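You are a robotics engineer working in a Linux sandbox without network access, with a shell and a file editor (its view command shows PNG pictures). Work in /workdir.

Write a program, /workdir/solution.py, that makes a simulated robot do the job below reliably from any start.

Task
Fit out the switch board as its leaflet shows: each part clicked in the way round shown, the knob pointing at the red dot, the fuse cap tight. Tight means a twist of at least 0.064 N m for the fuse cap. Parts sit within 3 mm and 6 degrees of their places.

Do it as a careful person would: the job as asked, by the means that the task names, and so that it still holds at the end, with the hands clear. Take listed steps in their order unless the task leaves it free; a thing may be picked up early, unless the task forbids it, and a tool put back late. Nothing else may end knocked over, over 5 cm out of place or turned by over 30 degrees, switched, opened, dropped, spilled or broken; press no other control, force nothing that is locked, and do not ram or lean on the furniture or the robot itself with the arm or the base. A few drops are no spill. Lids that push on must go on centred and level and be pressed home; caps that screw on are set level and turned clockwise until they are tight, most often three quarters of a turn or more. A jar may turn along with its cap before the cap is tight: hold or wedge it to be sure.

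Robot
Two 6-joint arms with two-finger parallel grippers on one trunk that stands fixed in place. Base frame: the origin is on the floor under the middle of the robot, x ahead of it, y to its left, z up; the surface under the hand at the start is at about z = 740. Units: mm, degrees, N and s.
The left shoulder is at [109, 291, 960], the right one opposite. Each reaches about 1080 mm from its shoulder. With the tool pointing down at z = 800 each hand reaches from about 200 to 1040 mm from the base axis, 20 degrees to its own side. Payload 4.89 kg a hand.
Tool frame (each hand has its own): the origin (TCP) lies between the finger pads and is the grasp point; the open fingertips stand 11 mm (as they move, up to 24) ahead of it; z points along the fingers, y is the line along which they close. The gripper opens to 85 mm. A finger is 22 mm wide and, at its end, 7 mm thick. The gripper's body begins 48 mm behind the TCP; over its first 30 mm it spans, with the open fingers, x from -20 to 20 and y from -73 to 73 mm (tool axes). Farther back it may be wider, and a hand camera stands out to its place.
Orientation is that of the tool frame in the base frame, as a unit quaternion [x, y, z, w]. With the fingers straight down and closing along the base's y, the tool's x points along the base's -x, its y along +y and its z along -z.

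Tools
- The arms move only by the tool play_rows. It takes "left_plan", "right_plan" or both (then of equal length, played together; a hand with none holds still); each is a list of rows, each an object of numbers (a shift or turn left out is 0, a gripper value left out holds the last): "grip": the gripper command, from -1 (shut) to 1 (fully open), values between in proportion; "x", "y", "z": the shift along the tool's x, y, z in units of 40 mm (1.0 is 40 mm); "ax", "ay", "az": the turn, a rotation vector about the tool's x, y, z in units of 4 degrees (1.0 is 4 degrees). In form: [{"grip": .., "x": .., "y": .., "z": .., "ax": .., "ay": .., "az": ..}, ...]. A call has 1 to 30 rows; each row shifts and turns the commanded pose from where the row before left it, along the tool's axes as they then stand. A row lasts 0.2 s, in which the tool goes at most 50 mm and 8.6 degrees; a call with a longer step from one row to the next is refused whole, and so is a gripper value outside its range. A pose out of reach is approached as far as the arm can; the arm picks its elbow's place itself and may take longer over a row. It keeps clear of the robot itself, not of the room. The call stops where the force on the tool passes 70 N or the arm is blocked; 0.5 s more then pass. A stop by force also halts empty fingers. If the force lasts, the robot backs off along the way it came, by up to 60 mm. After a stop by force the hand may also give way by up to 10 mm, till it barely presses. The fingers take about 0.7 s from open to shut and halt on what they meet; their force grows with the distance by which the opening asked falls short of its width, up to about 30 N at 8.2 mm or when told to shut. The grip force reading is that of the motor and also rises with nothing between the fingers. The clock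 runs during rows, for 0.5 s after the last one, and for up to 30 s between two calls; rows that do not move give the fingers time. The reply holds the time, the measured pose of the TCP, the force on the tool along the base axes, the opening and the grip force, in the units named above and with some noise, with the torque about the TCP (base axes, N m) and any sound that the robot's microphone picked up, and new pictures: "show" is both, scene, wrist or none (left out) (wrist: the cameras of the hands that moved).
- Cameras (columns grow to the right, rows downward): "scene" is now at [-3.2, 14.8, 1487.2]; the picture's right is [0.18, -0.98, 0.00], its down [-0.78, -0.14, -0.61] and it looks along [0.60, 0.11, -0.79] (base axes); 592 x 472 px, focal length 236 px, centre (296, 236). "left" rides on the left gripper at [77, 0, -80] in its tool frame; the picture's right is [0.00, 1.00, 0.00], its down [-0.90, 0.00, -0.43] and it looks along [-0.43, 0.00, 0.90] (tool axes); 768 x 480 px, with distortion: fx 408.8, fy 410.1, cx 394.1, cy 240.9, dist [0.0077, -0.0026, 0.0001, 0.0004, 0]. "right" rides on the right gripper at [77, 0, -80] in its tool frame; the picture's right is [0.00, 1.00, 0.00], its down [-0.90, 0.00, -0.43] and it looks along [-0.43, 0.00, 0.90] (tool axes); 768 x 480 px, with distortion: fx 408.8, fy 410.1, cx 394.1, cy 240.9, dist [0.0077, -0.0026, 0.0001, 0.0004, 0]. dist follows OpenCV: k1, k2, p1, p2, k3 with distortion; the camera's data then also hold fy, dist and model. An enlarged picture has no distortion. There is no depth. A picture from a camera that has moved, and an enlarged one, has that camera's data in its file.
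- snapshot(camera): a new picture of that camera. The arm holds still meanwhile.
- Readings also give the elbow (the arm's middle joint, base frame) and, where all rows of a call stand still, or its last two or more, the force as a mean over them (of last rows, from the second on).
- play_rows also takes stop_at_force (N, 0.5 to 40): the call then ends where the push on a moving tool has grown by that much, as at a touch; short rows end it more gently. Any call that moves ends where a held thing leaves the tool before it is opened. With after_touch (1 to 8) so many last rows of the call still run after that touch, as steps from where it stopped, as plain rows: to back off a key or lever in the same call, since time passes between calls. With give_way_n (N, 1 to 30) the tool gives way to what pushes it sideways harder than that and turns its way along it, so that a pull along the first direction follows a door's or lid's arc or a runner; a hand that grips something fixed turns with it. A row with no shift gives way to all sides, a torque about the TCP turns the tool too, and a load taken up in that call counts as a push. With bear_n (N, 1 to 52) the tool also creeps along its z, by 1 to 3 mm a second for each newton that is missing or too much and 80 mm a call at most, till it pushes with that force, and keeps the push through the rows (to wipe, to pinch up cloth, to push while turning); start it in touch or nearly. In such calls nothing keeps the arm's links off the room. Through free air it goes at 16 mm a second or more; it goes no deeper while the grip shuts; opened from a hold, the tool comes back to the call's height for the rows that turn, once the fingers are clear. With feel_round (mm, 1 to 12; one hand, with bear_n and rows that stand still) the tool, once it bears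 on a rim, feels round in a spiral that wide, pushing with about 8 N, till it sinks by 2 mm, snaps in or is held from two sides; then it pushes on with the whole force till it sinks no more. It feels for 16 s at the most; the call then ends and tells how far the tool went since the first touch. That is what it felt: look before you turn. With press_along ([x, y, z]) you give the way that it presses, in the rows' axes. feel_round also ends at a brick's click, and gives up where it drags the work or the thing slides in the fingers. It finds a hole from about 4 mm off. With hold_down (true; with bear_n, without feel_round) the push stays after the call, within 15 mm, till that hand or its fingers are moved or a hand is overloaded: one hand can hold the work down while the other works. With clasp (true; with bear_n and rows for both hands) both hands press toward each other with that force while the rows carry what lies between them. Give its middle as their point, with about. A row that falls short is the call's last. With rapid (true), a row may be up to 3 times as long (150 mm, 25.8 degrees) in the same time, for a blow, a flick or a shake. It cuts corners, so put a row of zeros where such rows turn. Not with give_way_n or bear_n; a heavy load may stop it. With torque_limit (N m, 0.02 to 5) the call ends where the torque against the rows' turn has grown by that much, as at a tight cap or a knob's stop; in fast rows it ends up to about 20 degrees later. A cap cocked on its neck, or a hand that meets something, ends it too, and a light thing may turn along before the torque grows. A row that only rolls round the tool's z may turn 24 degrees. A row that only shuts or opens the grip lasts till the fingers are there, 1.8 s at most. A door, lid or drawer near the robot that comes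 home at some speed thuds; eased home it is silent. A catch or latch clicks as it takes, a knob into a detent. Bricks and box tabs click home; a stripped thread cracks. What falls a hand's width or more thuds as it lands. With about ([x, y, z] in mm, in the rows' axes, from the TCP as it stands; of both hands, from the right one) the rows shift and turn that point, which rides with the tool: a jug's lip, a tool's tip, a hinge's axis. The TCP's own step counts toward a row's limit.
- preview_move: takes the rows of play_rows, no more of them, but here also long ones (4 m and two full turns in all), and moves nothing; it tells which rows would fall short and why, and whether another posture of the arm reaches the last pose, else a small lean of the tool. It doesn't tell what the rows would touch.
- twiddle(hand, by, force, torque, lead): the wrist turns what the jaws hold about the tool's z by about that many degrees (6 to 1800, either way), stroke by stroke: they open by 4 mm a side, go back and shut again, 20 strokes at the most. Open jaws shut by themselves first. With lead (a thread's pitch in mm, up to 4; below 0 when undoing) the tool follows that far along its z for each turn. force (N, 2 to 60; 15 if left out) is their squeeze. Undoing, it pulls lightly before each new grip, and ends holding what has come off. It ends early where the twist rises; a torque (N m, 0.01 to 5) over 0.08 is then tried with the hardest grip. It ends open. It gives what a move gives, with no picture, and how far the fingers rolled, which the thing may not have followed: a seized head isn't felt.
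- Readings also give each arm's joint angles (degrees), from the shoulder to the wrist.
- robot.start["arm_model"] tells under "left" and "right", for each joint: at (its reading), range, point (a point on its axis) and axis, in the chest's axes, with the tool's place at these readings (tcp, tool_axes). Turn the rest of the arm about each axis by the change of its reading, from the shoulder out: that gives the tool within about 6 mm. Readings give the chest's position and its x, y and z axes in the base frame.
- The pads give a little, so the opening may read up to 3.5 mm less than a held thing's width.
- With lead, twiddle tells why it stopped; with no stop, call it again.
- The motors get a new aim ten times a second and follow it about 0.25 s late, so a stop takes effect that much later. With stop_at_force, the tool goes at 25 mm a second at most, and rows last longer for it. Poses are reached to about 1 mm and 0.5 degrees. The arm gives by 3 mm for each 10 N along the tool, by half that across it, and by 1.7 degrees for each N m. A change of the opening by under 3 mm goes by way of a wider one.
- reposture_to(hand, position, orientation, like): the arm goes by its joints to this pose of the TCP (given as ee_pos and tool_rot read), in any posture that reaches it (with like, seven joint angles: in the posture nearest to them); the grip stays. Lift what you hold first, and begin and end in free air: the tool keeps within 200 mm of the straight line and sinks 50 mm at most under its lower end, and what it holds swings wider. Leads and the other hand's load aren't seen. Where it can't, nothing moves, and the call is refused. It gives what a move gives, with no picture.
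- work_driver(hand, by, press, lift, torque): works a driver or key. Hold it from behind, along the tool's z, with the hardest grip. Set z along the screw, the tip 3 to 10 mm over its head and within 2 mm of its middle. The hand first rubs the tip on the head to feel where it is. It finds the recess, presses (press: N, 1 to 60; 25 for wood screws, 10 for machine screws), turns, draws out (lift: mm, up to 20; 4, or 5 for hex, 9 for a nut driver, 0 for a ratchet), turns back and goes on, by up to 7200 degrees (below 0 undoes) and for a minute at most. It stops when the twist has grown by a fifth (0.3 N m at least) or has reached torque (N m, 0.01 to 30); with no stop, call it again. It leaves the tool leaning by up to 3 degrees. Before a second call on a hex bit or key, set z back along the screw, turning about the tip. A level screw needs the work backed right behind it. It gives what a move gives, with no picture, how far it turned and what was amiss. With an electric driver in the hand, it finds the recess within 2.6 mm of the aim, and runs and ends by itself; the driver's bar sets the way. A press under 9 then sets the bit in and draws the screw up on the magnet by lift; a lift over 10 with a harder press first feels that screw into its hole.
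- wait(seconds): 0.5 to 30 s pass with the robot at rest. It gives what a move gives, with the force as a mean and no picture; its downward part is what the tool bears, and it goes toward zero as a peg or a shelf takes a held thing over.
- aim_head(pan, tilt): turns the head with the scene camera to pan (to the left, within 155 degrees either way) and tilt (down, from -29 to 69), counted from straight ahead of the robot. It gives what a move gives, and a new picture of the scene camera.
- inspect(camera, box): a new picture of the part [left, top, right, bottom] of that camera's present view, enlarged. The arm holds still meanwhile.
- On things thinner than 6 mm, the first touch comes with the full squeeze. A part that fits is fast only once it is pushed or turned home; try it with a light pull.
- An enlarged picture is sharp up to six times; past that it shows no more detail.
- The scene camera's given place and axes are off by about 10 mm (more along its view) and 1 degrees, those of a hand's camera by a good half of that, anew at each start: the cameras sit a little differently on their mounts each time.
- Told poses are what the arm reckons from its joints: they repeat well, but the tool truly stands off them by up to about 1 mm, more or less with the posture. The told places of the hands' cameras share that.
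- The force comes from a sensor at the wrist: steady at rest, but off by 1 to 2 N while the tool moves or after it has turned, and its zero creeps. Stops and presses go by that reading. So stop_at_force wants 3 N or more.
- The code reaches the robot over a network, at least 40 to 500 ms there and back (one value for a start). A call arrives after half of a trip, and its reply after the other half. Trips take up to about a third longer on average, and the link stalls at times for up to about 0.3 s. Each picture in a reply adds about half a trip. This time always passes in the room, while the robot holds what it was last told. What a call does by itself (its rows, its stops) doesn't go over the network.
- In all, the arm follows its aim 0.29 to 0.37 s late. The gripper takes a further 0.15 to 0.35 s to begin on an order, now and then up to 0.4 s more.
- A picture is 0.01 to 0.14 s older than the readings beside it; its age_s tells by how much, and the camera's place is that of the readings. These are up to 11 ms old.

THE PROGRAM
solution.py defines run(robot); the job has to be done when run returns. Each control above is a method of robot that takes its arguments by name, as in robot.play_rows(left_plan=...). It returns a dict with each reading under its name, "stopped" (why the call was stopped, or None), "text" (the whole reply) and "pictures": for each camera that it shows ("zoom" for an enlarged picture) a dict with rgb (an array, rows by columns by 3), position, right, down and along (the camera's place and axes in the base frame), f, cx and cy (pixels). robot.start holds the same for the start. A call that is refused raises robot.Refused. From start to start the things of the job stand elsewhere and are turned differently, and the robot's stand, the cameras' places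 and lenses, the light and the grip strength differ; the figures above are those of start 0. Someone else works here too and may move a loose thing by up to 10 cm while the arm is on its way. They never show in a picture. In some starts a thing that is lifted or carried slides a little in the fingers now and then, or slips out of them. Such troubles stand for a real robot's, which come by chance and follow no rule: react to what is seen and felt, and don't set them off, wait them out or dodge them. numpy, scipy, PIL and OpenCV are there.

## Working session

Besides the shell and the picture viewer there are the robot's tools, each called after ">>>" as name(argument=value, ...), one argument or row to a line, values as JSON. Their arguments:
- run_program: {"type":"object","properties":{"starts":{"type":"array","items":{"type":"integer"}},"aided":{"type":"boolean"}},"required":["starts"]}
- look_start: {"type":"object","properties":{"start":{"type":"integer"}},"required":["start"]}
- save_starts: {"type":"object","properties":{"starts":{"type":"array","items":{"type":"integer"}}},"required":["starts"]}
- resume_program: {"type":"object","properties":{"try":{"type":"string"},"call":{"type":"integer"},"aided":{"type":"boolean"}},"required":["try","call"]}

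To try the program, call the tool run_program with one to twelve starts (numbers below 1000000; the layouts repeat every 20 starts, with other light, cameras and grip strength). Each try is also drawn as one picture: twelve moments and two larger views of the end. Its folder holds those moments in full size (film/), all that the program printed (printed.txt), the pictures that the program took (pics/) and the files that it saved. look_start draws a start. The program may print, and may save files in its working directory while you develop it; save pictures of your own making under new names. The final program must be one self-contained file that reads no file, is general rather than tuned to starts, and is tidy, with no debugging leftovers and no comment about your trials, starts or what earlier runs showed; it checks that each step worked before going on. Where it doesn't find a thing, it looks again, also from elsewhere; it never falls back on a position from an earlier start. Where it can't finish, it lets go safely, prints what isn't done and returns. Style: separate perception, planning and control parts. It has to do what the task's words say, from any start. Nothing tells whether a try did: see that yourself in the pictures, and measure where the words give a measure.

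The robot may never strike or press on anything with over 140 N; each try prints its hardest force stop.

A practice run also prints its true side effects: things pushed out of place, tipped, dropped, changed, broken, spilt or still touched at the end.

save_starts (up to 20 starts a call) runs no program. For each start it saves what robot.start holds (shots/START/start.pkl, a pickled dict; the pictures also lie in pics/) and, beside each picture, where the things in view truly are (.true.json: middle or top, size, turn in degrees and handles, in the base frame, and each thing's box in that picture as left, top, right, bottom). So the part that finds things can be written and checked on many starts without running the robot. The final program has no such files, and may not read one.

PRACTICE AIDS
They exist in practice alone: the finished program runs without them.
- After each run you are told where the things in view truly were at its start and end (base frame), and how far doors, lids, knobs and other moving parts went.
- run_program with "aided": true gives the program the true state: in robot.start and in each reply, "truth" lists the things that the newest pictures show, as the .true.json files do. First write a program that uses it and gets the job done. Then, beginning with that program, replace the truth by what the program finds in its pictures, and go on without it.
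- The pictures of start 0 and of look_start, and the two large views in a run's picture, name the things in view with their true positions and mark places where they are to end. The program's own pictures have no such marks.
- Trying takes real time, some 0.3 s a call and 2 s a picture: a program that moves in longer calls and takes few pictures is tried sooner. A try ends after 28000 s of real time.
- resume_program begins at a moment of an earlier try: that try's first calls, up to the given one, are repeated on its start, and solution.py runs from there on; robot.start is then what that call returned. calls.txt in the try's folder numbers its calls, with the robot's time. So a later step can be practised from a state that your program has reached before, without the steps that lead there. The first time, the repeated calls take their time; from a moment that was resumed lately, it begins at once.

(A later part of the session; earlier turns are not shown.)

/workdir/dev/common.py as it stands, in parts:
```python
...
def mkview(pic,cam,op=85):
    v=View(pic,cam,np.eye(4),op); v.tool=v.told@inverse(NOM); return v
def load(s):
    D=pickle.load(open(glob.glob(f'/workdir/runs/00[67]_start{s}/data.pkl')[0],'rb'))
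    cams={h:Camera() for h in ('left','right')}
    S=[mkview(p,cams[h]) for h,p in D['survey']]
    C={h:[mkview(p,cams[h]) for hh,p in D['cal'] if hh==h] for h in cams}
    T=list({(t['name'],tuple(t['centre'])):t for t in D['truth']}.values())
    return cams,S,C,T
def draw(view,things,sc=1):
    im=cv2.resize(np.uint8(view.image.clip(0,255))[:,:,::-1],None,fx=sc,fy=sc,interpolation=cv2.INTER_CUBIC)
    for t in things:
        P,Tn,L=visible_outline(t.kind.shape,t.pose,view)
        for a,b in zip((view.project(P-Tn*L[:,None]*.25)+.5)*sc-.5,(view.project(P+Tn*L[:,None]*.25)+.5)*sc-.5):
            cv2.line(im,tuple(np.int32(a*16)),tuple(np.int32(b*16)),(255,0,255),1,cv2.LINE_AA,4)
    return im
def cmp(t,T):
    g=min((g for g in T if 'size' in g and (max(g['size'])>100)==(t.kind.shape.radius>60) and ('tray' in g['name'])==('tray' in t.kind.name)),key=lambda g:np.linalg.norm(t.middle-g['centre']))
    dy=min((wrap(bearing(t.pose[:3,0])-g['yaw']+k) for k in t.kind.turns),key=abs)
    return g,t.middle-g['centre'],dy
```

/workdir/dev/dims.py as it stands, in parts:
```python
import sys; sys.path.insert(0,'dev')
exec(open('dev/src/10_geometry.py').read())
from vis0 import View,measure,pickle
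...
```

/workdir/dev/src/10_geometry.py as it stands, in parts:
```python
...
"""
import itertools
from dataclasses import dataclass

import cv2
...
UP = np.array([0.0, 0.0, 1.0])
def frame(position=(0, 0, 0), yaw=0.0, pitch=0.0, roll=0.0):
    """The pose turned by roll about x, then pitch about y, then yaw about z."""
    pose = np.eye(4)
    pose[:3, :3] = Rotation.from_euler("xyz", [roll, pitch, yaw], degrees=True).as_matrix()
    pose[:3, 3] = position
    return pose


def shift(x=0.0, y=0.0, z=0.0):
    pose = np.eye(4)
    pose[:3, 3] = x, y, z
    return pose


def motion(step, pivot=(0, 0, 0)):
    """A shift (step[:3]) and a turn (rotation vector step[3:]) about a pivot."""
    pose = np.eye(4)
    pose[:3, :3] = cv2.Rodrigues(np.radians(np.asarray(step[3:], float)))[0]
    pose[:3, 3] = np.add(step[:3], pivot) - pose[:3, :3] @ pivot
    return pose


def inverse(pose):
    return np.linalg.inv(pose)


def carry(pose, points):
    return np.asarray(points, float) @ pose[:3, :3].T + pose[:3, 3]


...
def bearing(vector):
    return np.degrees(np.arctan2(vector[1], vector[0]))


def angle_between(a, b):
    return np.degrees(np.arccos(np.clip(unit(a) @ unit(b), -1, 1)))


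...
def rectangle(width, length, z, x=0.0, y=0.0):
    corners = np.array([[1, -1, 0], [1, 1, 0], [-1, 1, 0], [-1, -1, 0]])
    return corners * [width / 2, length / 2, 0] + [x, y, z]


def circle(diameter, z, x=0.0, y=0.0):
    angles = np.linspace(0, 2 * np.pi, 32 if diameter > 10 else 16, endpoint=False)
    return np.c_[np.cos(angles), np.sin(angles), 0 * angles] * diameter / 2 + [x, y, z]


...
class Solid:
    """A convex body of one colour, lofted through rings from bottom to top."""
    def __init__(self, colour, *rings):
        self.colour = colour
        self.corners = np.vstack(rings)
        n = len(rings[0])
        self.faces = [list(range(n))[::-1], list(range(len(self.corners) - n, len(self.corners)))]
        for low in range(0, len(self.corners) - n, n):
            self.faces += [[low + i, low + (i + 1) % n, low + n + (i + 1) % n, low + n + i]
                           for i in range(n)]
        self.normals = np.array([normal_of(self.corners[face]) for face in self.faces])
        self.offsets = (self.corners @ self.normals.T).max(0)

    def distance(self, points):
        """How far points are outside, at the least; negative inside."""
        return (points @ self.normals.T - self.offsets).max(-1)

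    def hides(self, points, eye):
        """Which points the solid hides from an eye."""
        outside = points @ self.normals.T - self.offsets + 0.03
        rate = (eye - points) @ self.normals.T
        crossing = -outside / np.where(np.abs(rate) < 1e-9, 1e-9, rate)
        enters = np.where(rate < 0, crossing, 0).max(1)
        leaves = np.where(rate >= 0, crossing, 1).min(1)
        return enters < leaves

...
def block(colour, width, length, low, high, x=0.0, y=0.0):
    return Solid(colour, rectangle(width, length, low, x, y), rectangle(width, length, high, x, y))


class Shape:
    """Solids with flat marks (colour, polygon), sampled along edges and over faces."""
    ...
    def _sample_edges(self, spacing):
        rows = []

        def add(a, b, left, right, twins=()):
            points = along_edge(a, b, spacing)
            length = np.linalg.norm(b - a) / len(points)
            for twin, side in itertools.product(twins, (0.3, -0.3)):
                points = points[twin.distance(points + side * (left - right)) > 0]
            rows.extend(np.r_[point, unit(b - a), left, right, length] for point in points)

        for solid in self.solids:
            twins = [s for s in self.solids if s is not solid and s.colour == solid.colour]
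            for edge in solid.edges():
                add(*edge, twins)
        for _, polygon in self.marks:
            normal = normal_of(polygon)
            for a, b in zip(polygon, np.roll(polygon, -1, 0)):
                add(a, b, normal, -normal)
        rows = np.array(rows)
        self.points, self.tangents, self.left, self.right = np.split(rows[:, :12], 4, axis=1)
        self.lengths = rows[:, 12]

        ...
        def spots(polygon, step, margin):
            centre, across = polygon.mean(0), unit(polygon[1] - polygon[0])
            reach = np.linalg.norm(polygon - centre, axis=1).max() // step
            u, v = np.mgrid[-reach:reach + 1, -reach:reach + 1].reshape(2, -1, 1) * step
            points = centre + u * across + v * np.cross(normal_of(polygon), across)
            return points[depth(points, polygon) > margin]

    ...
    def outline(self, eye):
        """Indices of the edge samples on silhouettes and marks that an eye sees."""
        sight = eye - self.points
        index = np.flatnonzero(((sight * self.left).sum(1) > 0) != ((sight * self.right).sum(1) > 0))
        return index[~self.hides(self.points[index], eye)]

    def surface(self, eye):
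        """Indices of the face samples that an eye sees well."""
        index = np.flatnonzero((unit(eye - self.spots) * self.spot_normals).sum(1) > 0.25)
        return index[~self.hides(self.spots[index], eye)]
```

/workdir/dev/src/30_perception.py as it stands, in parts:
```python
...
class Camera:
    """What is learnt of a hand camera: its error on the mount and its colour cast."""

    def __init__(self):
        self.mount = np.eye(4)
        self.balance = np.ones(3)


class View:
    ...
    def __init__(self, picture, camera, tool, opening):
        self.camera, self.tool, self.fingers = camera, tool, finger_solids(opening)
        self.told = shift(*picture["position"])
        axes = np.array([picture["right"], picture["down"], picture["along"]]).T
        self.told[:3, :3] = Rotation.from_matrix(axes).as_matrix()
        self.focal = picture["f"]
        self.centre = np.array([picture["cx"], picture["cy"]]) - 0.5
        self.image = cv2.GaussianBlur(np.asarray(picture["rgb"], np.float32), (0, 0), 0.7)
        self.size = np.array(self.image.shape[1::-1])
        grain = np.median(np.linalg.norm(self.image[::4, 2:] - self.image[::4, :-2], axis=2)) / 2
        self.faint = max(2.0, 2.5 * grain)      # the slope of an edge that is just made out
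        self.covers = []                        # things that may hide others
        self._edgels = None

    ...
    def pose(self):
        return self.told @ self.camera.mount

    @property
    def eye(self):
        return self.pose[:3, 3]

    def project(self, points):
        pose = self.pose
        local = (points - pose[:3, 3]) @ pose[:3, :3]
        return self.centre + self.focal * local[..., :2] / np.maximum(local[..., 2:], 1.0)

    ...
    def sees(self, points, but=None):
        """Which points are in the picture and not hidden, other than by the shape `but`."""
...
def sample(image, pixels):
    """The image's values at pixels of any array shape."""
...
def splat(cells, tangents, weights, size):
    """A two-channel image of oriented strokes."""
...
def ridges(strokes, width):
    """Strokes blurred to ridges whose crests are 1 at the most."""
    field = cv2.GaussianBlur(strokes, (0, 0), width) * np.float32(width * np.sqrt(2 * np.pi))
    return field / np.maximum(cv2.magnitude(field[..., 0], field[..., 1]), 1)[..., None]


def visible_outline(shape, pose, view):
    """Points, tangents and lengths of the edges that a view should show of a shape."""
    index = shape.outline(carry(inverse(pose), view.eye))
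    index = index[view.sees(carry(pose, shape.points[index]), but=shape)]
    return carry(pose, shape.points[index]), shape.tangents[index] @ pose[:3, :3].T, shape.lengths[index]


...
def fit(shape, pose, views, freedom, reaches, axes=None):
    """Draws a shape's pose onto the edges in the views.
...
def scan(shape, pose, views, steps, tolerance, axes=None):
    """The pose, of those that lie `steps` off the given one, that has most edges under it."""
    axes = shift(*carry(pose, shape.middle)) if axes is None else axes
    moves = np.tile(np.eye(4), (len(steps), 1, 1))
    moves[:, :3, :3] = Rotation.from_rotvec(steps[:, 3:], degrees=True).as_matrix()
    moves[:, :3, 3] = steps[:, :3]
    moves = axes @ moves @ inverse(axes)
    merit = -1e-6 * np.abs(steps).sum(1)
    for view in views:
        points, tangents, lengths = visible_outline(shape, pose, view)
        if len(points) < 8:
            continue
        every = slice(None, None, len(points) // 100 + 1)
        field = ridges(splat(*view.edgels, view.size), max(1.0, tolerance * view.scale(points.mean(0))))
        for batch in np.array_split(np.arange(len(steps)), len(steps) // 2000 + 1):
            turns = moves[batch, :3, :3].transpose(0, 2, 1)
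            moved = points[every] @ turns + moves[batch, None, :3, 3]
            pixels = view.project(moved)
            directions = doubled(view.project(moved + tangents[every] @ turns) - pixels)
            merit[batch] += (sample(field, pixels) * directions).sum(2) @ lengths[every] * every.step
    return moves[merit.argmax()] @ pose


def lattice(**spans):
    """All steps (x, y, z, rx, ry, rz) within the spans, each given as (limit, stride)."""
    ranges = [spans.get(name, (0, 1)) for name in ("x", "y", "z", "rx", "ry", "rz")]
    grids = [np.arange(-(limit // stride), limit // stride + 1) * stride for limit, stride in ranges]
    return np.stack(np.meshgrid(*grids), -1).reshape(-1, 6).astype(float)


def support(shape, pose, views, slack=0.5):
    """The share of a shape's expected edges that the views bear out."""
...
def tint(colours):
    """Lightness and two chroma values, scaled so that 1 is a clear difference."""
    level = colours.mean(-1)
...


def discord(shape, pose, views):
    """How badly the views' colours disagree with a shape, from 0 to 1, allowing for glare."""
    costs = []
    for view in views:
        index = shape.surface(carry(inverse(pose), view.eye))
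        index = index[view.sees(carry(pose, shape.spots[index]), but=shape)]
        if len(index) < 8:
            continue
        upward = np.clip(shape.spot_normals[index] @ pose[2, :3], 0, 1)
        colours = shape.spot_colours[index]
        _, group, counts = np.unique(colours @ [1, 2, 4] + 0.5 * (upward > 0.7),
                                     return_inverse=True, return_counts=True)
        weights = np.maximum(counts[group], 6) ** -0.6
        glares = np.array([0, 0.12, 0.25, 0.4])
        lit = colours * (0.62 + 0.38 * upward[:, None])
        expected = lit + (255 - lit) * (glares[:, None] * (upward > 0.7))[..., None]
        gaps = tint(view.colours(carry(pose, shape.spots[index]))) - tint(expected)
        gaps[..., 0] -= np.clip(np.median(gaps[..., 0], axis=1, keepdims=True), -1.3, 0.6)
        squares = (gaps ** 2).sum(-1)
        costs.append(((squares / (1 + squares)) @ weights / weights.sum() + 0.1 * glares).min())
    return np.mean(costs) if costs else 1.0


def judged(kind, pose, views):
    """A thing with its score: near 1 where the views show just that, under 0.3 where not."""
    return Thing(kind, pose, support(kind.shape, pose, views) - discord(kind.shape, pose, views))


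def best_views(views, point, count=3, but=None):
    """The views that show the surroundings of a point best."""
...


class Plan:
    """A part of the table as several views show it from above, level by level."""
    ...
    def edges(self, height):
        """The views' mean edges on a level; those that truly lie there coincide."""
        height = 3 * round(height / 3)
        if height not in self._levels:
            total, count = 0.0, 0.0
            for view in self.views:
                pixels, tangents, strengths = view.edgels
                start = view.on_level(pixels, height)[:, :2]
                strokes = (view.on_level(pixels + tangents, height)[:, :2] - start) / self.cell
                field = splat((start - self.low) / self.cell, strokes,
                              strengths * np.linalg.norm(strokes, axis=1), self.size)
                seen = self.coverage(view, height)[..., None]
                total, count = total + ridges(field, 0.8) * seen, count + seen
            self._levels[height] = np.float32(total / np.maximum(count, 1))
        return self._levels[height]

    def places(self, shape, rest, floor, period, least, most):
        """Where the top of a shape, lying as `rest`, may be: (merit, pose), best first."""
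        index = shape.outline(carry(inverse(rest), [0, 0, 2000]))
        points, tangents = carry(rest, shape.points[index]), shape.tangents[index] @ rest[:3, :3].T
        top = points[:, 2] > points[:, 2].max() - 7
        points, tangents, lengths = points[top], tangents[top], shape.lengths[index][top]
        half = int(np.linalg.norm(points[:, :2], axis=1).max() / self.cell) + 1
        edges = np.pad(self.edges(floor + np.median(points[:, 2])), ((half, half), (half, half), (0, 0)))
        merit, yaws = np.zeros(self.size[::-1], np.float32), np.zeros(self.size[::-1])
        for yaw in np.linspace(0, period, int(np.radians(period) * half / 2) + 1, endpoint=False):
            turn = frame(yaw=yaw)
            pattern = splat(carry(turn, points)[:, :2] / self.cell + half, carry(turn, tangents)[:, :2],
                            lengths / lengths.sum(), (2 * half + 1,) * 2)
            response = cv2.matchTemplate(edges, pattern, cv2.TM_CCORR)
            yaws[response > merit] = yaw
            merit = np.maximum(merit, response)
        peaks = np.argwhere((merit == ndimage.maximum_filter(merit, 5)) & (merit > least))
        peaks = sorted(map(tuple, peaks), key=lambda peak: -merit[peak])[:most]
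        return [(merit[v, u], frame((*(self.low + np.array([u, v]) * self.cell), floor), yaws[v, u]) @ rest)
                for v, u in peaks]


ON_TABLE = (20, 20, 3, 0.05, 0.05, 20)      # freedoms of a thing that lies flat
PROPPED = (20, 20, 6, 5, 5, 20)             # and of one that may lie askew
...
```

View /workdir/dev/m.png

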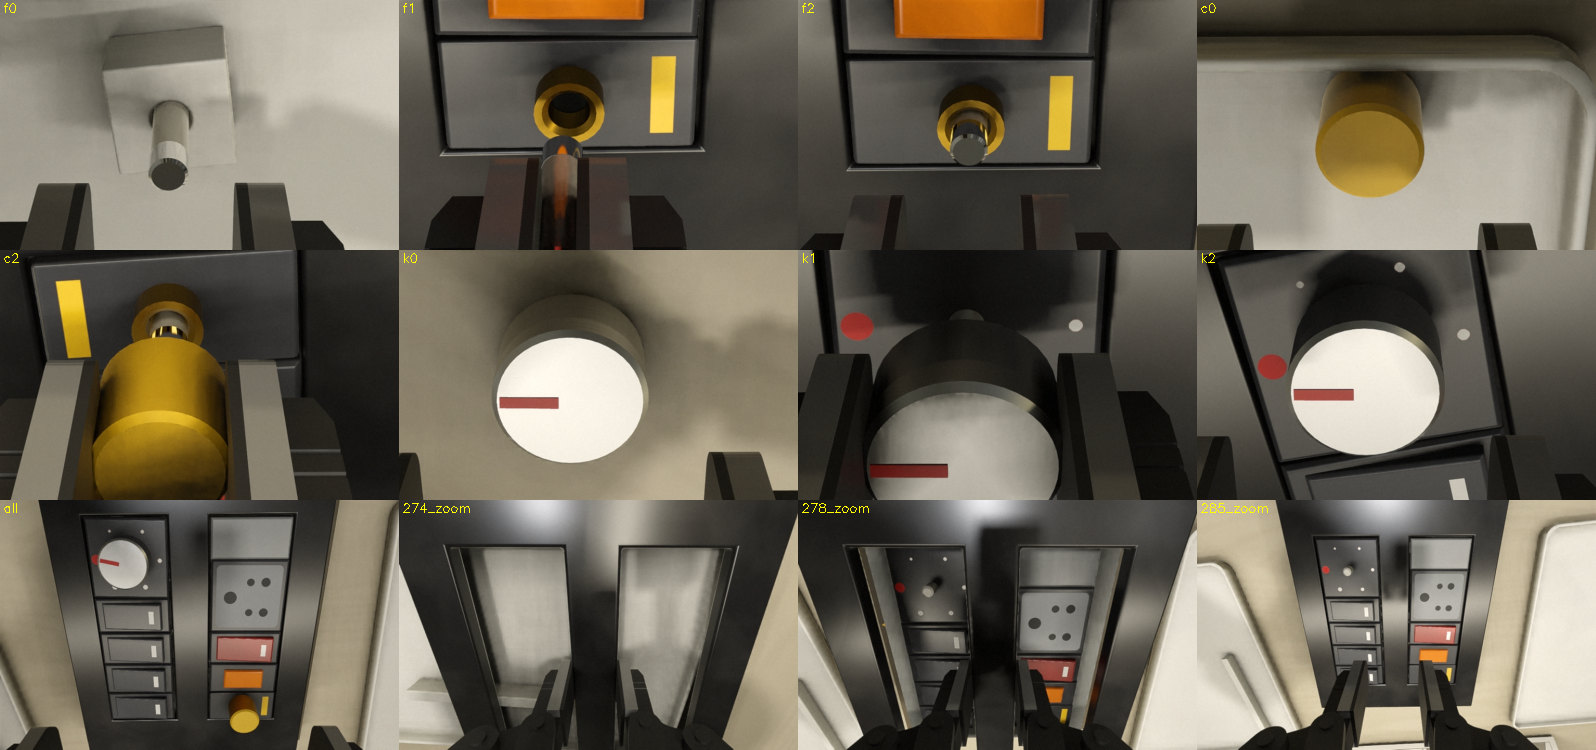

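```bash
cd /workdir
python3 - <<'E'
import re
p='dev/src/10_geometry.py'; s=open(p).read()
s=s.replace("import itertools\nfrom dataclasses import dataclass\n","import functools\nimport itertools\nfrom dataclasses import dataclass, field\n")
s=s.replace("""        self.colour = colour
        self.corners = np.vstack(rings)""","""        self.colour, self.rings = colour, rings
        self.corners = np.vstack(rings)""")
s=s.replace('''    def distance(self, points):
        """How far points are outside''','''    def moved(self, pose):
        return Solid(self.colour, *(carry(pose, ring) for ring in self.rings))

    def distance(self, points):
        """How far points are outside''')
s=s.replace('''            twins = [s for s in self.solids if s is not solid and s.colour == solid.colour]
''','''            twins = [other for other in self.solids if other is not solid and other.joins(solid)]
''')
s=s.replace('''    def hides(self, points, eye):
        """Which points the solid hides''','''    def joins(self, other):
        """Whether two solids of one colour come so near that they may merge."""
        return (self.colour == other.colour and (self.corners.min(0) <= other.corners.max(0)).all()
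                and (other.corners.min(0) <= self.corners.max(0)).all())

    def hides(self, points, eye):
        """Which points the solid hides''')
open(p,'w').write(s)
E
cat > dev/src/20_catalogue.py <<'E'
# =============================================================================
# Catalogue: what the things look like, and where the leaflet puts them
# =============================================================================

BLACK, DARK, SLATE, GREY = (35, 35, 35), (75, 75, 77), (128, 128, 130), (168, 169, 172)
PALE, WHITE, METAL, BROWN = (205, 205, 200), (235, 235, 232), (150, 150, 148), (85, 72, 55)
RED, ORANGE, YELLOW, BRASS = (185, 48, 42), (235, 135, 38), (225, 185, 45), (190, 145, 40)

TABLE = 740.0
MODULE_HEIGHT, MODULE_SUNK = 32.0, 22.0     # a module sinks into its slot up to its head
PANEL_HEIGHT, SLOT_PITCH, ROW = 57.0, 22.5, 35.0
PLATE_HEIGHT, PLATE_BAR = 9.0, 23.6
TRAY_FLOOR, TRAY_RIM = 4.0, 14.0
FUSE_STAND = shift(0, -95, TRAY_FLOOR)      # in the frame of its tray
ROUND = tuple(range(0, 360, 15))


@dataclass
class Grip:
    """A way to hold a thing."""
    point: tuple            # what lies between the pads
    yaws: tuple             # 0 closes along the thing's y
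    width: float
    depth: float            # how far the fingertips best pass the point
    cost: float = 0.0


@dataclass(eq=False)
class Kind:
    """A sort of thing.  Its frame has the origin under its middle and z up."""
    name: str
    shape: Shape
    grips: tuple = ()
    turns: tuple = (0,)     # the turns about z that leave it the same


@dataclass(eq=False)
class Thing:
    kind: Kind
    pose: np.ndarray
    score: float = 1.0
    checked: bool = False   # seen from close by

    @property
    def middle(self):
        return carry(self.pose, self.kind.shape.middle)

    @property
    def tilt(self):
        return angle_between(self.pose[:3, 2], UP)

    def moved(self, pose):
        return Thing(self.kind, pose @ self.pose)

    def distance(self, points):
        return self.kind.shape.distance(carry(inverse(self.pose), points))

    def hides(self, points, eye):
        back = inverse(self.pose)
        return self.kind.shape.hides(carry(back, points), carry(back, eye))


def bevelled(colour, width, length, low, high, bevel, tilt=np.eye(4)):
    """A block with a bevel round its top, which may slope."""
    brim = carry(shift(z=high) @ tilt, rectangle(width, length, -bevel))
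    top = carry(shift(z=high) @ tilt, rectangle(width - 2 * bevel, length - 2 * bevel, 0))
    return Solid(colour, brim * [1, 1, 0] + [0, 0, low], brim, top)


def drum(colour, diameter, low, high, bevel=0.0):
    rings = [circle(diameter, low), circle(diameter, high - bevel)]
    return Solid(colour, *rings, *([circle(diameter - 2 * bevel, high)] if bevel else []))


def module(name, units, solids=(), marks=(), turns=(0,), colour=DARK, bevel=1.0):
    width = units * SLOT_PITCH - 0.5
    body = Solid(PALE, rectangle(width - 6.5, 36, 0), rectangle(width - 2.5, 40, 2),
                 rectangle(width - 2.5, 40, MODULE_SUNK))
    head = bevelled(colour, width, 45, MODULE_SUNK, MODULE_HEIGHT, bevel)
    screws = [(BRASS, carry(frame((0, side * 20.1, 11), roll=-side * 90), circle(6, 0)))
              for side in (1, -1)]
    grips = (Grip((0, 0, 27), (0, 180), 45, 10), Grip((0, 0, 11), (0, 180), 40, 7, cost=5),
             *(Grip((0, y, 27), (90, 270), width, 10, cost=3 + abs(y) / 6) for y in (-12, 0, 12)))
    return Kind(name, Shape([body, head, *solids], [*screws, *marks]), grips, turns)


def rocker_module(name, colour):
    tilt = frame(roll=-4.5)
    bar = carry(shift(z=34.75) @ tilt, rectangle(8, 3, 0, y=-11.75))
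    return module(name, 1, [bevelled(colour, 17, 36, 31.9, 34.65, 0.8, tilt)], [(WHITE, bar)])


def regulator_module():
    dots = [(RED, 90, 5.6), (WHITE, 30, 1.6), (WHITE, -30, 2.0), (WHITE, -90, 2.5),
            (WHITE, -150, 3.0), (WHITE, 150, 3.4)]
    return module("fan regulator", 2, [drum(METAL, 6.2, 32, 41, 1)],
                  [(colour, carry(frame(yaw=angle), circle(size, 32.1, x=18)))
                   for colour, angle, size in dots])


def socket_module():
    holes = [(7.8, 0, 11), (4.6, 9.4, -1), (4.6, -9.4, -1), (5.6, 9.4, -10), (5.6, -9.4, -10)]
    return module("socket module", 2, marks=[(SLATE, rectangle(38.7, 39, 32.1))]
                  + [(BLACK, circle(size, 32.15, x, y)) for size, x, y in holes])


def plate_shape():
    rim = 80 - 2 * ROW + PLATE_BAR / 2
    return Shape([block(BLACK, 200, PLATE_BAR, 0, PLATE_HEIGHT)]
                 + [block(BLACK, 200, rim, 0, PLATE_HEIGHT, y=s * (80 - rim / 2)) for s in (1, -1)]
                 + [block(BLACK, 32, 160, 0, PLATE_HEIGHT, x=s * 84) for s in (1, -1)], spacing=4)


def tray_shape(width, fittings=()):
    walls = [block(WHITE, width, 4, 0, TRAY_RIM, y=s * 138) for s in (1, -1)]
    walls += [block(WHITE, 4, 280, 0, TRAY_RIM, x=s * (width / 2 - 2)) for s in (1, -1)]
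    return Shape([block(WHITE, width, 280, 0, TRAY_FLOOR), *walls, *fittings], spacing=6)


def leaflet_shape():
    """A sheet of four by three pictures that leans back on a stand."""
    sheet = frame((0, -96.5, 1), roll=62)
    board = Solid(WHITE, *(carry(sheet, rectangle(420, 300, z, y=150)) for z in (-2, 0)))
    stand = Solid(GREY, rectangle(400, 180, 0, y=6), rectangle(400, 2, 200, y=16))
    cells = [(WHITE, carry(sheet, rectangle(100.5, 85, 0.1, x, y)))
             for x in (-152, -50.7, 50.7, 152) for y in (50, 136, 222)]
    return Shape([board, stand], cells, spacing=20)


SWITCH = rocker_module("light switch", DARK)
POWER = rocker_module("power switch", RED)
HOLDER = module("fuse holder", 1, [drum(BRASS, 12.1, 32, 38)], bevel=0.4, marks=[
    (YELLOW, rectangle(15.8, 4.2, 32.1, y=-16.5)), (BROWN, circle(9.4, 38.05))])
LAMP = module("indicator lamp", 1, [bevelled(ORANGE, 14, 26, 31.9, 34, 1)], turns=(0, 180))
BLANK = module("blank module", 1, turns=(0, 180), colour=GREY)
REGULATOR, SOCKET = regulator_module(), socket_module()
NARROW, WIDE = (SWITCH, POWER, HOLDER, LAMP, BLANK), (REGULATOR, SOCKET)

PLATE = Kind("face plate", plate_shape(), (Grip((0, 0, 7), (0, 180), PLATE_BAR, 9.5),), (0, 180))
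FUSE = Kind("fuse", Shape([drum(METAL, 6.3, 0, 6), drum(PALE, 6.1, 6, 26), drum(METAL, 6.3, 26, 32)],
                          spacing=1), (Grip((0, 0, 24), ROUND, 6.2, 8),), ROUND)
CAP = Kind("fuse cap", Shape([drum(YELLOW, 19, 0, 18, 1)], [(BROWN, circle(12.6, -0.05)[::-1])]),
           (Grip((0, 0, 10), ROUND, 18.6, 8.5),), ROUND)
KNOB = Kind("regulator knob", Shape([drum(METAL, 26.8, 0, 15, 1)], [
    (PALE, circle(24.7, 15.05)), (RED, rectangle(2.2, 10.2, 15.2, y=7)),
    (SLATE, circle(8.8, -0.05)[::-1])]), (Grip((0, 0, 9), ROUND, 26.9, 7.5),))

MODULE_TRAY = Kind("module tray", tray_shape(240), turns=(0, 180))
PLATE_TRAY = Kind("plate tray", tray_shape(250, [
    block(WHITE, 8, 138, 0, 16, -78, 40), block(WHITE, 8, 138, 0, 16, 78, 40),
    block(WHITE, 22, 22, 0, 17, 0, -95)]))
LEAFLET = Kind("leaflet", leaflet_shape())
TABLE_TOP = Kind("table", Shape([block(PALE, 2400, 2400, -40, 0)], spacing=400))
WALL = Kind("wall", Shape([block(PALE, 400, 2400, 0, 1000, x=300)], spacing=400))  # from the leaflet

# The leaflet's steps 2 to 6 as (kind, column, row), with the panel's arrow along +y.
SLOTS = [(SWITCH, -2.5, 1), (SWITCH, -1.5, 1), (SWITCH, -0.5, 1), (SWITCH, 0.5, 1),
         (REGULATOR, 2, 1), (LAMP, -1.5, -1), (HOLDER, -2.5, -1), (POWER, -0.5, -1),
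         (BLANK, 2.5, -1), (SOCKET, 1, -1)]


@dataclass(eq=False)
class Step:
    """The fitting of one part."""
    kind: Kind
    seat: np.ndarray        # its pose in the frame of the panel
    mouth: float            # how far above its seat it begins to enter
    caught: float           # how far above its seat it may be let go
    face: float             # the height of the face on which it is pressed home
    force: float            # and how hard
    straddle: float = 0.0   # the opening of the fingers that press
    clicks: bool = True


def leaflet_steps():
    steps = [Step(kind, shift(column * SLOT_PITCH, row * ROW, PANEL_HEIGHT - MODULE_SUNK),
                  mouth=MODULE_SUNK, caught=17.5, face=MODULE_HEIGHT, force=20, straddle=39)
             for kind, column, row in SLOTS]
    seats = {step.kind: step.seat for step in steps}
    return steps + [
        Step(PLATE, shift(z=PANEL_HEIGHT), mouth=18, caught=19, face=PLATE_HEIGHT, force=15),
        Step(FUSE, seats[HOLDER] @ shift(z=14), mouth=24, caught=19, face=32, force=5, clicks=False),
        Step(CAP, seats[HOLDER] @ shift(z=35.2), mouth=3, caught=1.5, face=18, force=5, clicks=False),
        Step(KNOB, seats[REGULATOR] @ shift(z=32.3), mouth=9, caught=5, face=15, force=12)]


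STEPS = leaflet_steps()


@functools.lru_cache(maxsize=None)
def board_after(count):
    """The panel with the parts of the first steps on it."""
    solids = [block(BROWN, 260, 200, 0, 18), block(PALE, 186, 146, 18, PANEL_HEIGHT)]
    marks = [(YELLOW, np.array([[-9, 82, 18.1], [9, 82, 18.1], [0, 96, 18.1]]))]
    marks += [(BLACK, rectangle(SLOT_PITCH * (1 + (kind in WIDE)) - 2.3, 40.7, PANEL_HEIGHT + 0.05,
                                column * SLOT_PITCH, row * ROW)) for kind, column, row in SLOTS[count:]]
    for step in STEPS[:count]:
        solids += [solid.moved(step.seat) for solid in step.kind.shape.solids]
        marks += [(colour, carry(step.seat, polygon)) for colour, polygon in step.kind.shape.marks]
    return Kind("mounting panel", Shape(solids, marks, spacing=4))


def fingertip_reach(opening):
    """How far the fingertips stand ahead of the TCP."""
    return np.interp(opening, [0, 6, 20, 30, 45, 60, 70, 85],
                     [23.8, 24.1, 24.1, 23.6, 21.9, 18.9, 16.3, 11.0])


def finger_solids(opening):
    """Pads, fingers and links in the tool frame."""
    tip, solids = fingertip_reach(opening), []
    for side in (1, -1):
        for width, inner, outer, front, back in ((22.4, -0.2, 7.4, 0, 38), (16, 0, 14.5, 5, 40),
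                                                 (28, 0, 24, 38, 50), (36, 0, 36, 44, 75)):
            solids.append(block(BLACK, width, outer - inner, tip - back, tip - front,
                                y=side * (opening + inner + outer) / 2))
    return solids
E
python3 - <<'E'
p='/workdir/dev/src/30_perception.py'; s=open(p).read()
s=s.replace('''    """What is learnt of a hand camera: its error on the mount and its colour cast."""

    def __init__(self):
        self.mount = np.eye(4)
        self.balance = np.ones(3)
''','''    """What is learnt of a hand and its camera."""

    def __init__(self):
        self.level = np.eye(4)      # from the poses that the arm tells to those over the table
        self.mount = np.eye(4)      # the camera's error on its mount
        self.balance = np.ones(3)   # against its colour cast
''')
s=s.replace('''        self.camera, self.tool, self.fingers = camera, tool, finger_solids(opening)
''','''        self.camera, self.told_tool, self.fingers = camera, tool, finger_solids(opening)
''')
s=s.replace('''        return self.told @ self.camera.mount
''','''        return self.camera.level @ self.told @ self.camera.mount

    @property
    def tool(self):
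        return self.camera.level @ self.told_tool
''')
s=s.replace("    field = cv2.GaussianBlur(strokes","    blurred = cv2.GaussianBlur(strokes").replace("return field / np.maximum(cv2.magnitude(field[..., 0], field[..., 1]), 1)","return blurred / np.maximum(cv2.magnitude(blurred[..., 0], blurred[..., 1]), 1)")
s=s.replace("field = ridges(splat(*view","edges = ridges(splat(*view").replace("sample(field, pixels)","sample(edges, pixels)")
s=s.replace("field = splat((start - self.low) / self.cell, strokes,","drawn = splat((start - self.low) / self.cell, strokes,").replace("ridges(field, 0.8)","ridges(drawn, 0.8)")
a=s.index('def discord('); b=s.index('def judged(')
s=s[:a]+'''def visible_spots(shape, pose, view):
    index = shape.surface(carry(inverse(pose), view.eye))
    return index[view.sees(carry(pose, shape.spots[index]), but=shape)]


def rarity(labels):
    """Weights, 1 in all, that let small patches count beside large ones."""
    _, group, counts = np.unique(labels, return_inverse=True, return_counts=True)
    weights = np.maximum(counts[group], 6) ** -0.6
    return weights / weights.sum()


def discord(shape, pose, views):
    """How badly the views' colours disagree with a shape, from 0 to 1, allowing for glare."""
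    costs = []
    for view in views:
        index = visible_spots(shape, pose, view)
        if len(index) < 8:
            continue
        upward = np.clip(shape.spot_normals[index] @ pose[2, :3], 0, 1)
        colours = shape.spot_colours[index]
        weights = rarity(colours @ [1, 2, 4] + 0.5 * (upward > 0.7))
        glares = np.array([0, 0.12, 0.25, 0.4])
        lit = colours * (0.62 + 0.38 * upward[:, None])
        expected = lit + (255 - lit) * (glares[:, None] * (upward > 0.7))[..., None]
        gaps = tint(view.colours(carry(pose, shape.spots[index]))) - tint(expected)
        gaps[..., 0] -= np.clip(np.median(gaps[..., 0], axis=1, keepdims=True), -1.3, 0.6)
        squares = (gaps ** 2).sum(-1)
        costs.append(((squares / (1 + squares)) @ weights + 0.1 * glares).min())
    return np.mean(costs) if costs else 1.0


PLAIN = 0.5     # the likeness of a top that has no pattern, or is not seen


def likeness(shape, pose, views):
    """How well the pattern on a shape's top correlates with the views."""
    values = []
    for view in views:
        index = visible_spots(shape, pose, view)
        index = index[shape.spot_normals[index, 2] > 0.9]
        colours = shape.spot_colours[index]
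        if len(index) >= 8 and np.ptp(colours, axis=0).any():
            weights = rarity(colours @ [1, 2, 4])
            expected, seen = (tints - weights @ tints for tints in (
                tint(0.8 * colours + 30), tint(view.colours(carry(pose, shape.spots[index])))))
            values.append(weights @ (expected * seen).sum(1) / np.sqrt(
                weights @ (expected ** 2).sum(1) * (weights @ (seen ** 2).sum(1) + 0.03)))
    return np.mean(values) if values else PLAIN


'''+s[b:]
s=s.replace("top = points[:, 2] > points[:, 2].max() - 7","top = np.abs(points[:, 2] - np.percentile(points[:, 2], 60, method=\"nearest\")) < 7")
a=s.index('ON_TABLE = (')
s=s[:a]+'''FLAT = (20, 20, 0.2, 0.05, 0.05, 20)        # freedoms of a thing that lies flat on a known floor
PROPPED = (20, 20, 6, 5, 5, 20)             # and of one that may lie askew
LIKELY, SURE = 0.33, 0.5                    # scores of things


def find_large(kind, plan, floor, freedom=FLAT, others=()):
    """The likeliest place, apart from others, of the board, the plate or a tray; or None."""
    shape, found = kind.shape, []
    places = [pose for _, pose in plan.places(shape, resting(shape), floor, 180, 0.1, 60)
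              if all(np.linalg.norm(pose[:3, 3] - other.middle) > 150 for other in others)]
    for pose in places[:5]:
        views = best_views(plan.views, carry(pose, shape.middle), 4, but=shape) or plan.views
        for turn in (0,) if 180 in kind.turns else (0, 180):
            fitted = fit(shape, pose @ frame(yaw=turn), views, freedom, (9, 6, 4, 2.5, 1.5))
            found.append(judged(kind, fitted, views, 2))
    return max(found, key=lambda thing: thing.score, default=None)


def find_leaflet(views):
    """The leaflet, which faces the robot from the back of the table."""
    shape, steps = LEAFLET.shape, lattice(x=(70, 7), y=(280, 7), rz=(8, 2))
    found = [scan(shape, frame((x, 0, TABLE), -90), views, steps, 5) for x in (870, 1000, 1130)]
    found = [fit(shape, pose, views, FLAT, (8, 5, 3)) for pose in found]
    return max((Thing(LEAFLET, pose, support(shape, pose, views, 2)) for pose in found),
               key=lambda thing: thing.score)


def track(thing, views, freedom=FLAT):
    """A large thing drawn onto the views from near its place, scored by its edges."""
    shape = thing.kind.shape
    pose = scan(shape, thing.pose, views[:1], lattice(x=(12, 1.5), y=(12, 1.5), rz=(3, 1.5)), 1.5)
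    pose = fit(shape, pose, views, freedom, (2, 1, 0.6, 0.5))
    return Thing(thing.kind, pose, support(shape, pose, views), checked=True)


def resting(shape, pitch=0.0, roll=0.0):
    """The pose of a shape that lies, so turned, on the floor z = 0 over the origin."""
    pose = frame(pitch=pitch, roll=roll) @ shift(*-shape.middle)
    return shift(z=-carry(pose, shape.corners)[:, 2].min()) @ pose


def floor_under(point, fixtures):
    """The height of the topmost fixture at a place."""
    heights = TABLE + np.arange(80)
    column = np.c_[np.tile(point[:2], (len(heights), 1)), heights - 0.5]
    return max([TABLE, *(z for thing in fixtures for z in heights[thing.distance(column) < 0])])


@dataclass(eq=False)
class Family:
    """Small parts of one outline, and the ways they lie as (pitch, roll, period of yaw)."""
    outline: Shape
    kinds: tuple
    turns: tuple
    ways: tuple


FAMILIES = [
    Family(BLANK.shape, NARROW, (0, 180), ((0, 0, 180), (86.4, 0, 360), (0, 83, 360), (180, 0, 180))),
    Family(module("", 2).shape, WIDE, (0, 90, 180, 270), ((0, 0, 90), (85, 0, 360), (180, 0, 90))),
    Family(CAP.shape, (CAP,), (0,), ((0, 0, 0), (90, 0, 360), (180, 0, 0))),
    Family(Shape(KNOB.shape.solids, KNOB.shape.marks[::2]), (KNOB,), tuple(range(0, 360, 10)),
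           ((0, 0, 0), (180, 0, 0), (90, 0, 360))),
    Family(FUSE.shape, (FUSE,), (0,), ((90, 0, 180),)),
]
FAMILY = {kind: family for family in FAMILIES for kind in family.kinds}


def identify(family, pose, views, freedom=FLAT):
    """Which of a family lies about at a pose, and just how; None if there is no such outline."""
    pose = fit(family.outline, pose, views, freedom, (2.5, 1.5, 1))
    if support(family.outline, pose, views) < 0.35:
        return None
    options = [(kind, pose @ frame(yaw=turn)) for kind in family.kinds for turn in family.turns
               if turn == 0 or turn not in kind.turns]
    kind, pose = max(options, key=lambda option: likeness(option[0].shape, option[1], views)
                     - 0.3 * discord(option[0].shape, option[1], views))
    return judged(kind, fit(kind.shape, pose, views, freedom, (1.5, 0.8, 0.5)), views)


def overlap(a, b):
    return min(a.distance(b.middle), b.distance(a.middle)) < 3 or np.linalg.norm(a.middle - b.middle) < 14


def distinct(things):
    """The things, best first, without those that overlap a better one."""
    kept = []
    for thing in sorted(things, key=lambda thing: -thing.score):
        if not any(overlap(thing, other) for other in kept):
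            kept.append(thing)
    return kept


def find_parts(plan, wanted, fixtures, floors=(TABLE + TRAY_FLOOR / 2,)):
    """Small parts on the given floors.  Ever rarer ways to lie are tried while any are missing."""
    found = []
    for rank, family, floor in itertools.product(range(4), FAMILIES, floors):
        missing = (sum(kind in family.kinds for kind in wanted)
                   - sum(thing.kind in family.kinds and thing.score > SURE for thing in found))
        if missing <= 0 or rank >= len(family.ways):
            continue
        pitch, roll, period = family.ways[rank]
        rest = resting(family.outline, pitch, roll)
        places = plan.places(family.outline, rest, floor, period, 0.25, 120)
        tries = 10 + 3 * missing
        for _, pose in places:
            middle = carry(pose, family.outline.middle)
            rise = floor_under(middle, fixtures) - floor
            if abs(rise) > 5 or any(thing.score > SURE and thing.distance(middle) < 9 for thing in found):
                continue
            thing = identify(family, shift(z=rise) @ pose, best_views(plan.views, middle + 10 * UP))
            if thing and thing.score > LIKELY:
                found = distinct([*found, thing])
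            tries -= 1
            if not tries:
                break
    return found


def bare_places(plan):
    """The points of a coarse plan that have the table's hue all round."""
    points = plan.points(TABLE)
    flat = points.reshape(-1, 3)
    seen = np.array([view.sees(flat) for view in plan.views])
    hues = np.array([tint(view.colours(flat))[:, 1:] for view in plan.views])
    odd = np.linalg.norm(hues - np.median(hues[seen], axis=0), axis=2) > 0.45
    bare = (seen & ~odd).sum(0) > 2 * (seen & odd).sum(0)
    return points[ndimage.binary_erosion(bare.reshape(points.shape[:2]), np.ones((5, 5)))]


def calibrate(camera, views, panel):
    """Sets a camera's mount and colour balance from its views of the bare panel.

    Gives the panel, or None where the views do not agree.
    """
    shape, sightings = panel.kind.shape, []
    for view in views:
        pose = scan(shape, panel.pose, [view], lattice(x=(20, 2), y=(20, 2), z=(8, 4), rz=(3, 1.5)), 2)
        pose = fit(shape, pose, [view], (20, 20, 20, 3, 3, 5), (3, 2, 1, 0.6, 0.6))
        if support(shape, pose, [view]) > 0.6:
            points = visible_outline(shape, pose, view)[0]
            points = points[carry(inverse(pose), points)[:, 2] > PANEL_HEIGHT - 1][::4]
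            sightings.append((view, carry(inverse(pose), points), view.project(points)))
    if len(sightings) < 2:
        return None

    def placed(x):
        return frame((*(panel.pose[:2, 3] + x[6:8]), TABLE), bearing(panel.pose[:3, 0]) + x[8])

    def gaps(x):
        camera.mount = motion(x[:6])
        misses = [(view.project(carry(placed(x), points)) - pixels).ravel() * 2 / np.sqrt(len(points))
                  for view, points, pixels in sightings]
        return np.concatenate([*misses, x[:3] / 8, x[3:6] / 1.5])

    x = least_squares(gaps, np.zeros(9)).x
    if np.linalg.norm(gaps(x)) > 6:
        camera.mount = np.eye(4)
        return None
    middle_bar = carry(placed(x), [(along, 0, PANEL_HEIGHT) for along in range(-60, 61, 10)])
    grey = np.median([sample(view.image, view.project(middle_bar)) for view in views], axis=(0, 1))
    camera.balance = grey.mean() / grey
    return Thing(panel.kind, placed(x))
'''
s=s.replace('''def judged(kind, pose, views):''','''def judged(kind, pose, views, slack=0.5):''').replace("support(kind.shape, pose, views) - discord","support(kind.shape, pose, views, slack) - discord")
open(p,'w').write(s)
E
sed -i 's/v.tool=v.told@inverse(NOM)/v.told_tool=v.told@inverse(NOM)/' dev/common.py
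cat > dev/t6.py <<'E'
exec(open('/workdir/dev/common.py').read())
for s in map(int,sys.argv[1:]):
    cams,S,C,T=load(s); t0=time.time()
    plan=Plan(S,(300,-400),(1000,400),4)
    panel=find_large(board_after(0),plan,740); t1=time.time()
    o=f'{s} p0 {panel.score:.2f}'
    for h in cams:
        p=calibrate(cams[h],C[h],panel); o+=f' {h[0]} {np.abs(cmp(p,T)[1][:2]).max().round(1) if p else None}'
    t2=time.time()
    plan=Plan(S,(280,-650),(1100,650),3)
    L=[p,find_large(PLATE,plan,756,PROPPED),find_leaflet(S[:4])]
    for v in S: v.covers=L[:3]
    plan=Plan(S,(280,-650),(1100,650),3)
    L+=[find_large(MODULE_TRAY,plan,740,others=L[:2])]
    L+=[find_large(PLATE_TRAY,plan,740,others=[p,L[3]])]
    for t in L[1:]:
        g,d,dy=cmp(t,T); o+=f' | {t.kind.name[:4]} {t.score:.2f}'+(f' {np.round(d).astype(int)} {dy:.0f}' if np.abs(d).max()>3.5 or abs(dy)>2 else '')
    t4=time.time()
    plan=Plan(S,(280,-650),(1100,650),1.5)
    P=find_parts(plan,[st.kind for st in STEPS if st.kind is not FUSE],L)
    o+=f' {t4-t0:.0f}s {time.time()-t4:.0f}s '; names=[]; sc=[]
    for t in P:
        g,d,dy=cmp(t,T); ok=np.linalg.norm(d[:2])<5 and t.kind.name in g['name'] and abs(dy)<15
        if ok: names.append(id(g))
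        if not ok or t.score<.45: o+=f' {t.kind.name[:7]} {t.score:.2f}' + ('' if ok else f' BAD({g["name"][:7]} {np.linalg.norm(d):.0f} {dy:.0f} t{t.tilt:.0f})')+';'
    print(o,'MISS',[(g['name'],g['centre']) for g in T if 'size' in g and max(g['size'])<100 and id(g) not in names and g['name']!='white fuse'],flush=True)
cv2.imwrite('dev/m.png',np.vstack([np.hstack([draw(S[i],L+P) for i in r]) for r in ((1,0),(5,4))]))
E
(python3 dev/t6.py $(seq 20 29) > dev/o1.txt 2>&1 & python3 dev/t6.py $(seq 30 39) > dev/o2.txt 2>&1; wait); cat dev/o1.txt dev/o2.txt
```

```text
20 p0 0.24 l 0.2 r 0.8 | face 0.57 | leaf 0.79 [6 0 3] 1 | modu 0.61 | plat 0.81 7s 26s  blank m 0.40 BAD(socket  9 0 t0); blank m 0.40 BAD(socket  8 1 t0); blank m 0.38 BAD(white f 421 -3 t0); light s 0.34; power s 0.34; MISS [('fuse holder', [593.0, 253.0, 763.0]), ('socket module', [717.0, 489.0, 756.0])]
21 p0 0.36 l 0.1 r 0.1 | face 0.62 | leaf 0.78 [6 0 3] 0 | modu 0.68 [  1 565  -3] 0 | plat 0.69 8s 15s  blank m 0.51 BAD(socket  11 89 t0); blank m 0.44 BAD(socket  10 87 t0); blank m 0.33 BAD(fan reg 267 7 t0); MISS [('socket module', [584.0, 349.0, 760.0])]
22 p0 0.49 l 1.7 r 0.5 | face 0.57 | leaf 0.78 [ 4 -1  3] 1 | modu 0.73 | plat 0.73 8s 20s  blank m 0.41 BAD(light s 23 2 t0); MISS []
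23 p0 0.28 l 0.6 r 0.8 | face 0.55 | leaf 0.80 [4 0 3] 1 | modu 0.62 | plat 0.72 7s 24s  blank m 0.51 BAD(socket  12 -0 t0); blank m 0.47 BAD(socket  9 -1 t0); fuse ho 0.45; blank m 0.38 BAD(fan reg 166 49 t0); power s 0.35; blank m 0.33 BAD(fuse ho 23 -6 t0); MISS [('socket module', [551.0, -38.0, 756.0])]
24 p0 0.57 l 0.7 r 0.4 | face 0.62 | leaf 0.87 [ 4 -1  1] 0 | modu 0.60 [  0 565  -4] 0 | plat 0.60 8s 19s  blank m 0.40 BAD(white f 222 -1 t0); power s 0.35; MISS [('fuse holder', [820.0, 150.0, 763.0])]
25 p0 0.47 l 0.3 r 0.3 | face 0.48 | leaf 0.82 [5 0 1] -0 | modu 0.62 | plat 0.68 8s 27s  blank m 0.54 BAD(socket  12 -0 t0); light s 0.44; fuse ca 0.41; blank m 0.36 BAD(socket  8 -1 t0); blank m 0.36 BAD(fan reg 154 -16 t0); MISS [('power switch', [784.0, 263.0, 762.0]), ('socket module', [481.0, 174.0, 756.0])]
26 p0 0.37 l 0.8 r 0.2 | face 0.60 | leaf 0.84 [ 4 -2  1] 0 | modu 0.69 | plat 0.70 7s 18s  power s 0.40; fuse ho 0.39 BAD(white f 168 -0 t180); MISS []
27 p0 0.27 l 1.5 r 0.2 | face 0.53 | leaf 0.64 [255 -85 106] -0 | modu 0.65 | plat 0.75 8s 26s  regulat 0.54 BAD(socket  189 -124 t90); regulat 0.45 BAD(socket  213 70 t90); regulat 0.42; regulat 0.41 BAD(socket  230 72 t90); regulat 0.39 BAD(socket  195 -112 t90); light s 0.38 BAD(power s 2 -0 t0); blank m 0.38 BAD(socket  198 -36 t83); blank m 0.34 BAD(fuse ho 180 15 t180); MISS [('power switch', [711.0, 306.0, 762.0]), ('fuse cap', [545.0, -318.0, 749.0])]
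28 p0 0.63 l 1.0 r 1.1 | face 0.60 | leaf 0.86 | modu 0.64 | plat 0.77 8s 21s  blank m 0.52 BAD(socket  11 0 t0); blank m 0.49 BAD(socket  9 -0 t0); blank m 0.37 BAD(socket  233 9 t0); blank m 0.34 BAD(socket  277 7 t0); MISS [('indicator lamp', [475.0, 151.0, 757.0]), ('socket module', [525.0, 340.0, 756.0])]
29 p0 0.63 l 0.7 r 1.3 | face 0.56 | leaf 0.83 [ 5 -1  2] 0 | modu 0.71 | plat 0.74 [ -32 -599    1] -7 8s 9s  blank m 0.38 BAD(white f 144 0 t0); MISS []
30 p0 0.48 l 0.5 r 0.2 | face 0.61 | leaf 0.77 [268 -17 106] 1 | modu 0.70 | plat 0.62 8s 22s  blank m 0.49 BAD(indicat 232 -80 t0); blank m 0.47 BAD(fuse ca 177 57 t180); blank m 0.44 BAD(indicat 205 12 t180); blank m 0.40 BAD(regulat 238 -68 t0); blank m 0.40 BAD(regulat 232 -63 t0); power s 0.39; fuse ca 0.37; fuse ca 0.36 BAD(fuse ca 214 4 t180); blank m 0.33 BAD(indicat 177 13 t0); MISS []
31 p0 0.27 l 0.8 r 0.9 | face 0.60 | leaf 0.81 [4 1 2] 1 | modu 0.67 | plat 0.66 [ 0 -1 -4] 0 8s 26s  fuse ho 0.45; power s 0.42; fuse ca 0.41; MISS [('socket module', [873.0, 317.0, 756.0])]
32 p0 0.36 l 0.4 r 0.9 | face 0.57 | leaf 0.83 [232  37 106] 3 | modu 0.66 | plat 0.73 8s 26s  blank m 0.51 BAD(socket  10 1 t0); fuse ho 0.44; fuse ca 0.42 BAD(white f 305 1 t0); indicat 0.42; light s 0.41; blank m 0.38 BAD(socket  11 -0 t0); MISS [('socket module', [787.0, 318.0, 760.0])]
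33 p0 0.31 l 0.7 r 0.6 | face 0.54 | leaf 0.76 | modu 0.65 | plat 0.67 8s 30s  blank m 0.52 BAD(fan reg 12 -90 t0); blank m 0.50 BAD(fan reg 12 -90 t0); blank m 0.49 BAD(light s 5 0 t180); regulat 0.49 BAD(regulat 2 164 t180); regulat 0.45 BAD(fuse ca 209 161 t90); regulat 0.44 BAD(fuse ca 203 164 t90); fuse ca 0.41; regulat 0.37 BAD(fuse ca 200 -136 t180); power s 0.34; fuse ho 0.34; MISS [('light switch', [602.0, 248.0, 762.0]), ('fan regulator', [386.0, 305.0, 760.0]), ('regulator knob', [530.0, -193.0, 751.0])]
34 p0 0.50 l 0.5 r 0.8 | face 0.62 | leaf 0.83 [ 4 -1  2] -0 | modu 0.59 | plat 0.79 [   1 -566    0] -0 8s 25s  blank m 0.54 BAD(fan reg 14 0 t0); blank m 0.51 BAD(fan reg 10 -0 t0); fan reg 0.46 BAD(white f 182 -167 t180); light s 0.41; indicat 0.34; MISS [('light switch', [625.0, 311.0, 762.0]), ('fan regulator', [441.0, 291.0, 760.0]), ('power switch', [713.0, 211.0, 762.0])]
35 p0 0.34 l 0.6 r 0.5 | face 0.61 | leaf 0.80 [228 234 115] 1 | modu 0.65 | plat 0.67 8s 17s  blank m 0.60 BAD(regulat 253 26 t0); blank m 0.59 BAD(regulat 235 25 t0); blank m 0.44 BAD(light s 5 0 t180); light s 0.43; blank m 0.40 BAD(regulat 273 -62 t0); blank m 0.38 BAD(regulat 278 -64 t180); power s 0.38; fuse ho 0.37; blank m 0.37 BAD(regulat 228 25 t0); blank m 0.34; MISS [('light switch', [774.0, 260.0, 762.0])]
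36 p0 0.51 l 0.6 r 0.9 | face 0.59 | leaf 0.80 [299 -14 107] -108 | modu 0.58 | plat 0.61 7s 15s  blank m 0.50 BAD(fuse ho 292 34 t0); socket  0.39; blank m 0.38 BAD(regulat 338 -15 t0); fan reg 0.36 BAD(regulat 263 168 t180); blank m 0.36 BAD(socket  36 -90 t0); blank m 0.34 BAD(regulat 267 79 t0); MISS []
37 p0 0.45 l 0.7 r 0.2 | face 0.64 | leaf 0.81 [237   4 106] -6 | modu 0.65 | plat 0.76 7s 25s  blank m 0.50 BAD(socket  10 0 t0); power s 0.41; fuse ho 0.41; MISS [('socket module', [832.0, 323.0, 760.0])]
38 p0 0.37 l 0.8 r 0.3 | face 0.62 | leaf 0.82 [5 0 2] -0 | modu 0.72 | plat 0.71 8s 25s  blank m 0.51 BAD(socket  12 90 t0); power s 0.37; fuse ho 0.36; MISS [('socket module', [482.0, 174.0, 756.0])]
39 p0 0.48 l 0.6 r 0.5 | face 0.54 | leaf 0.76 | modu 0.70 | plat 0.67 8s 33s  regulat 0.50 BAD(white f 237 180 t90); regulat 0.43 BAD(white f 229 -180 t90); regulat 0.39 BAD(white f 224 180 t90); regulat 0.38 BAD(regulat 227 -8 t90); regulat 0.37 BAD(regulat 229 -7 t90); power s 0.37; blank m 0.36 BAD(white f 222 0 t0); regulat 0.36 BAD(white f 228 179 t90); regulat 0.35 BAD(white f 225 -1 t90); MISS [('fuse holder', [812.0, 147.0, 759.0]), ('fuse cap', [556.0, -296.0, 753.0])]
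```

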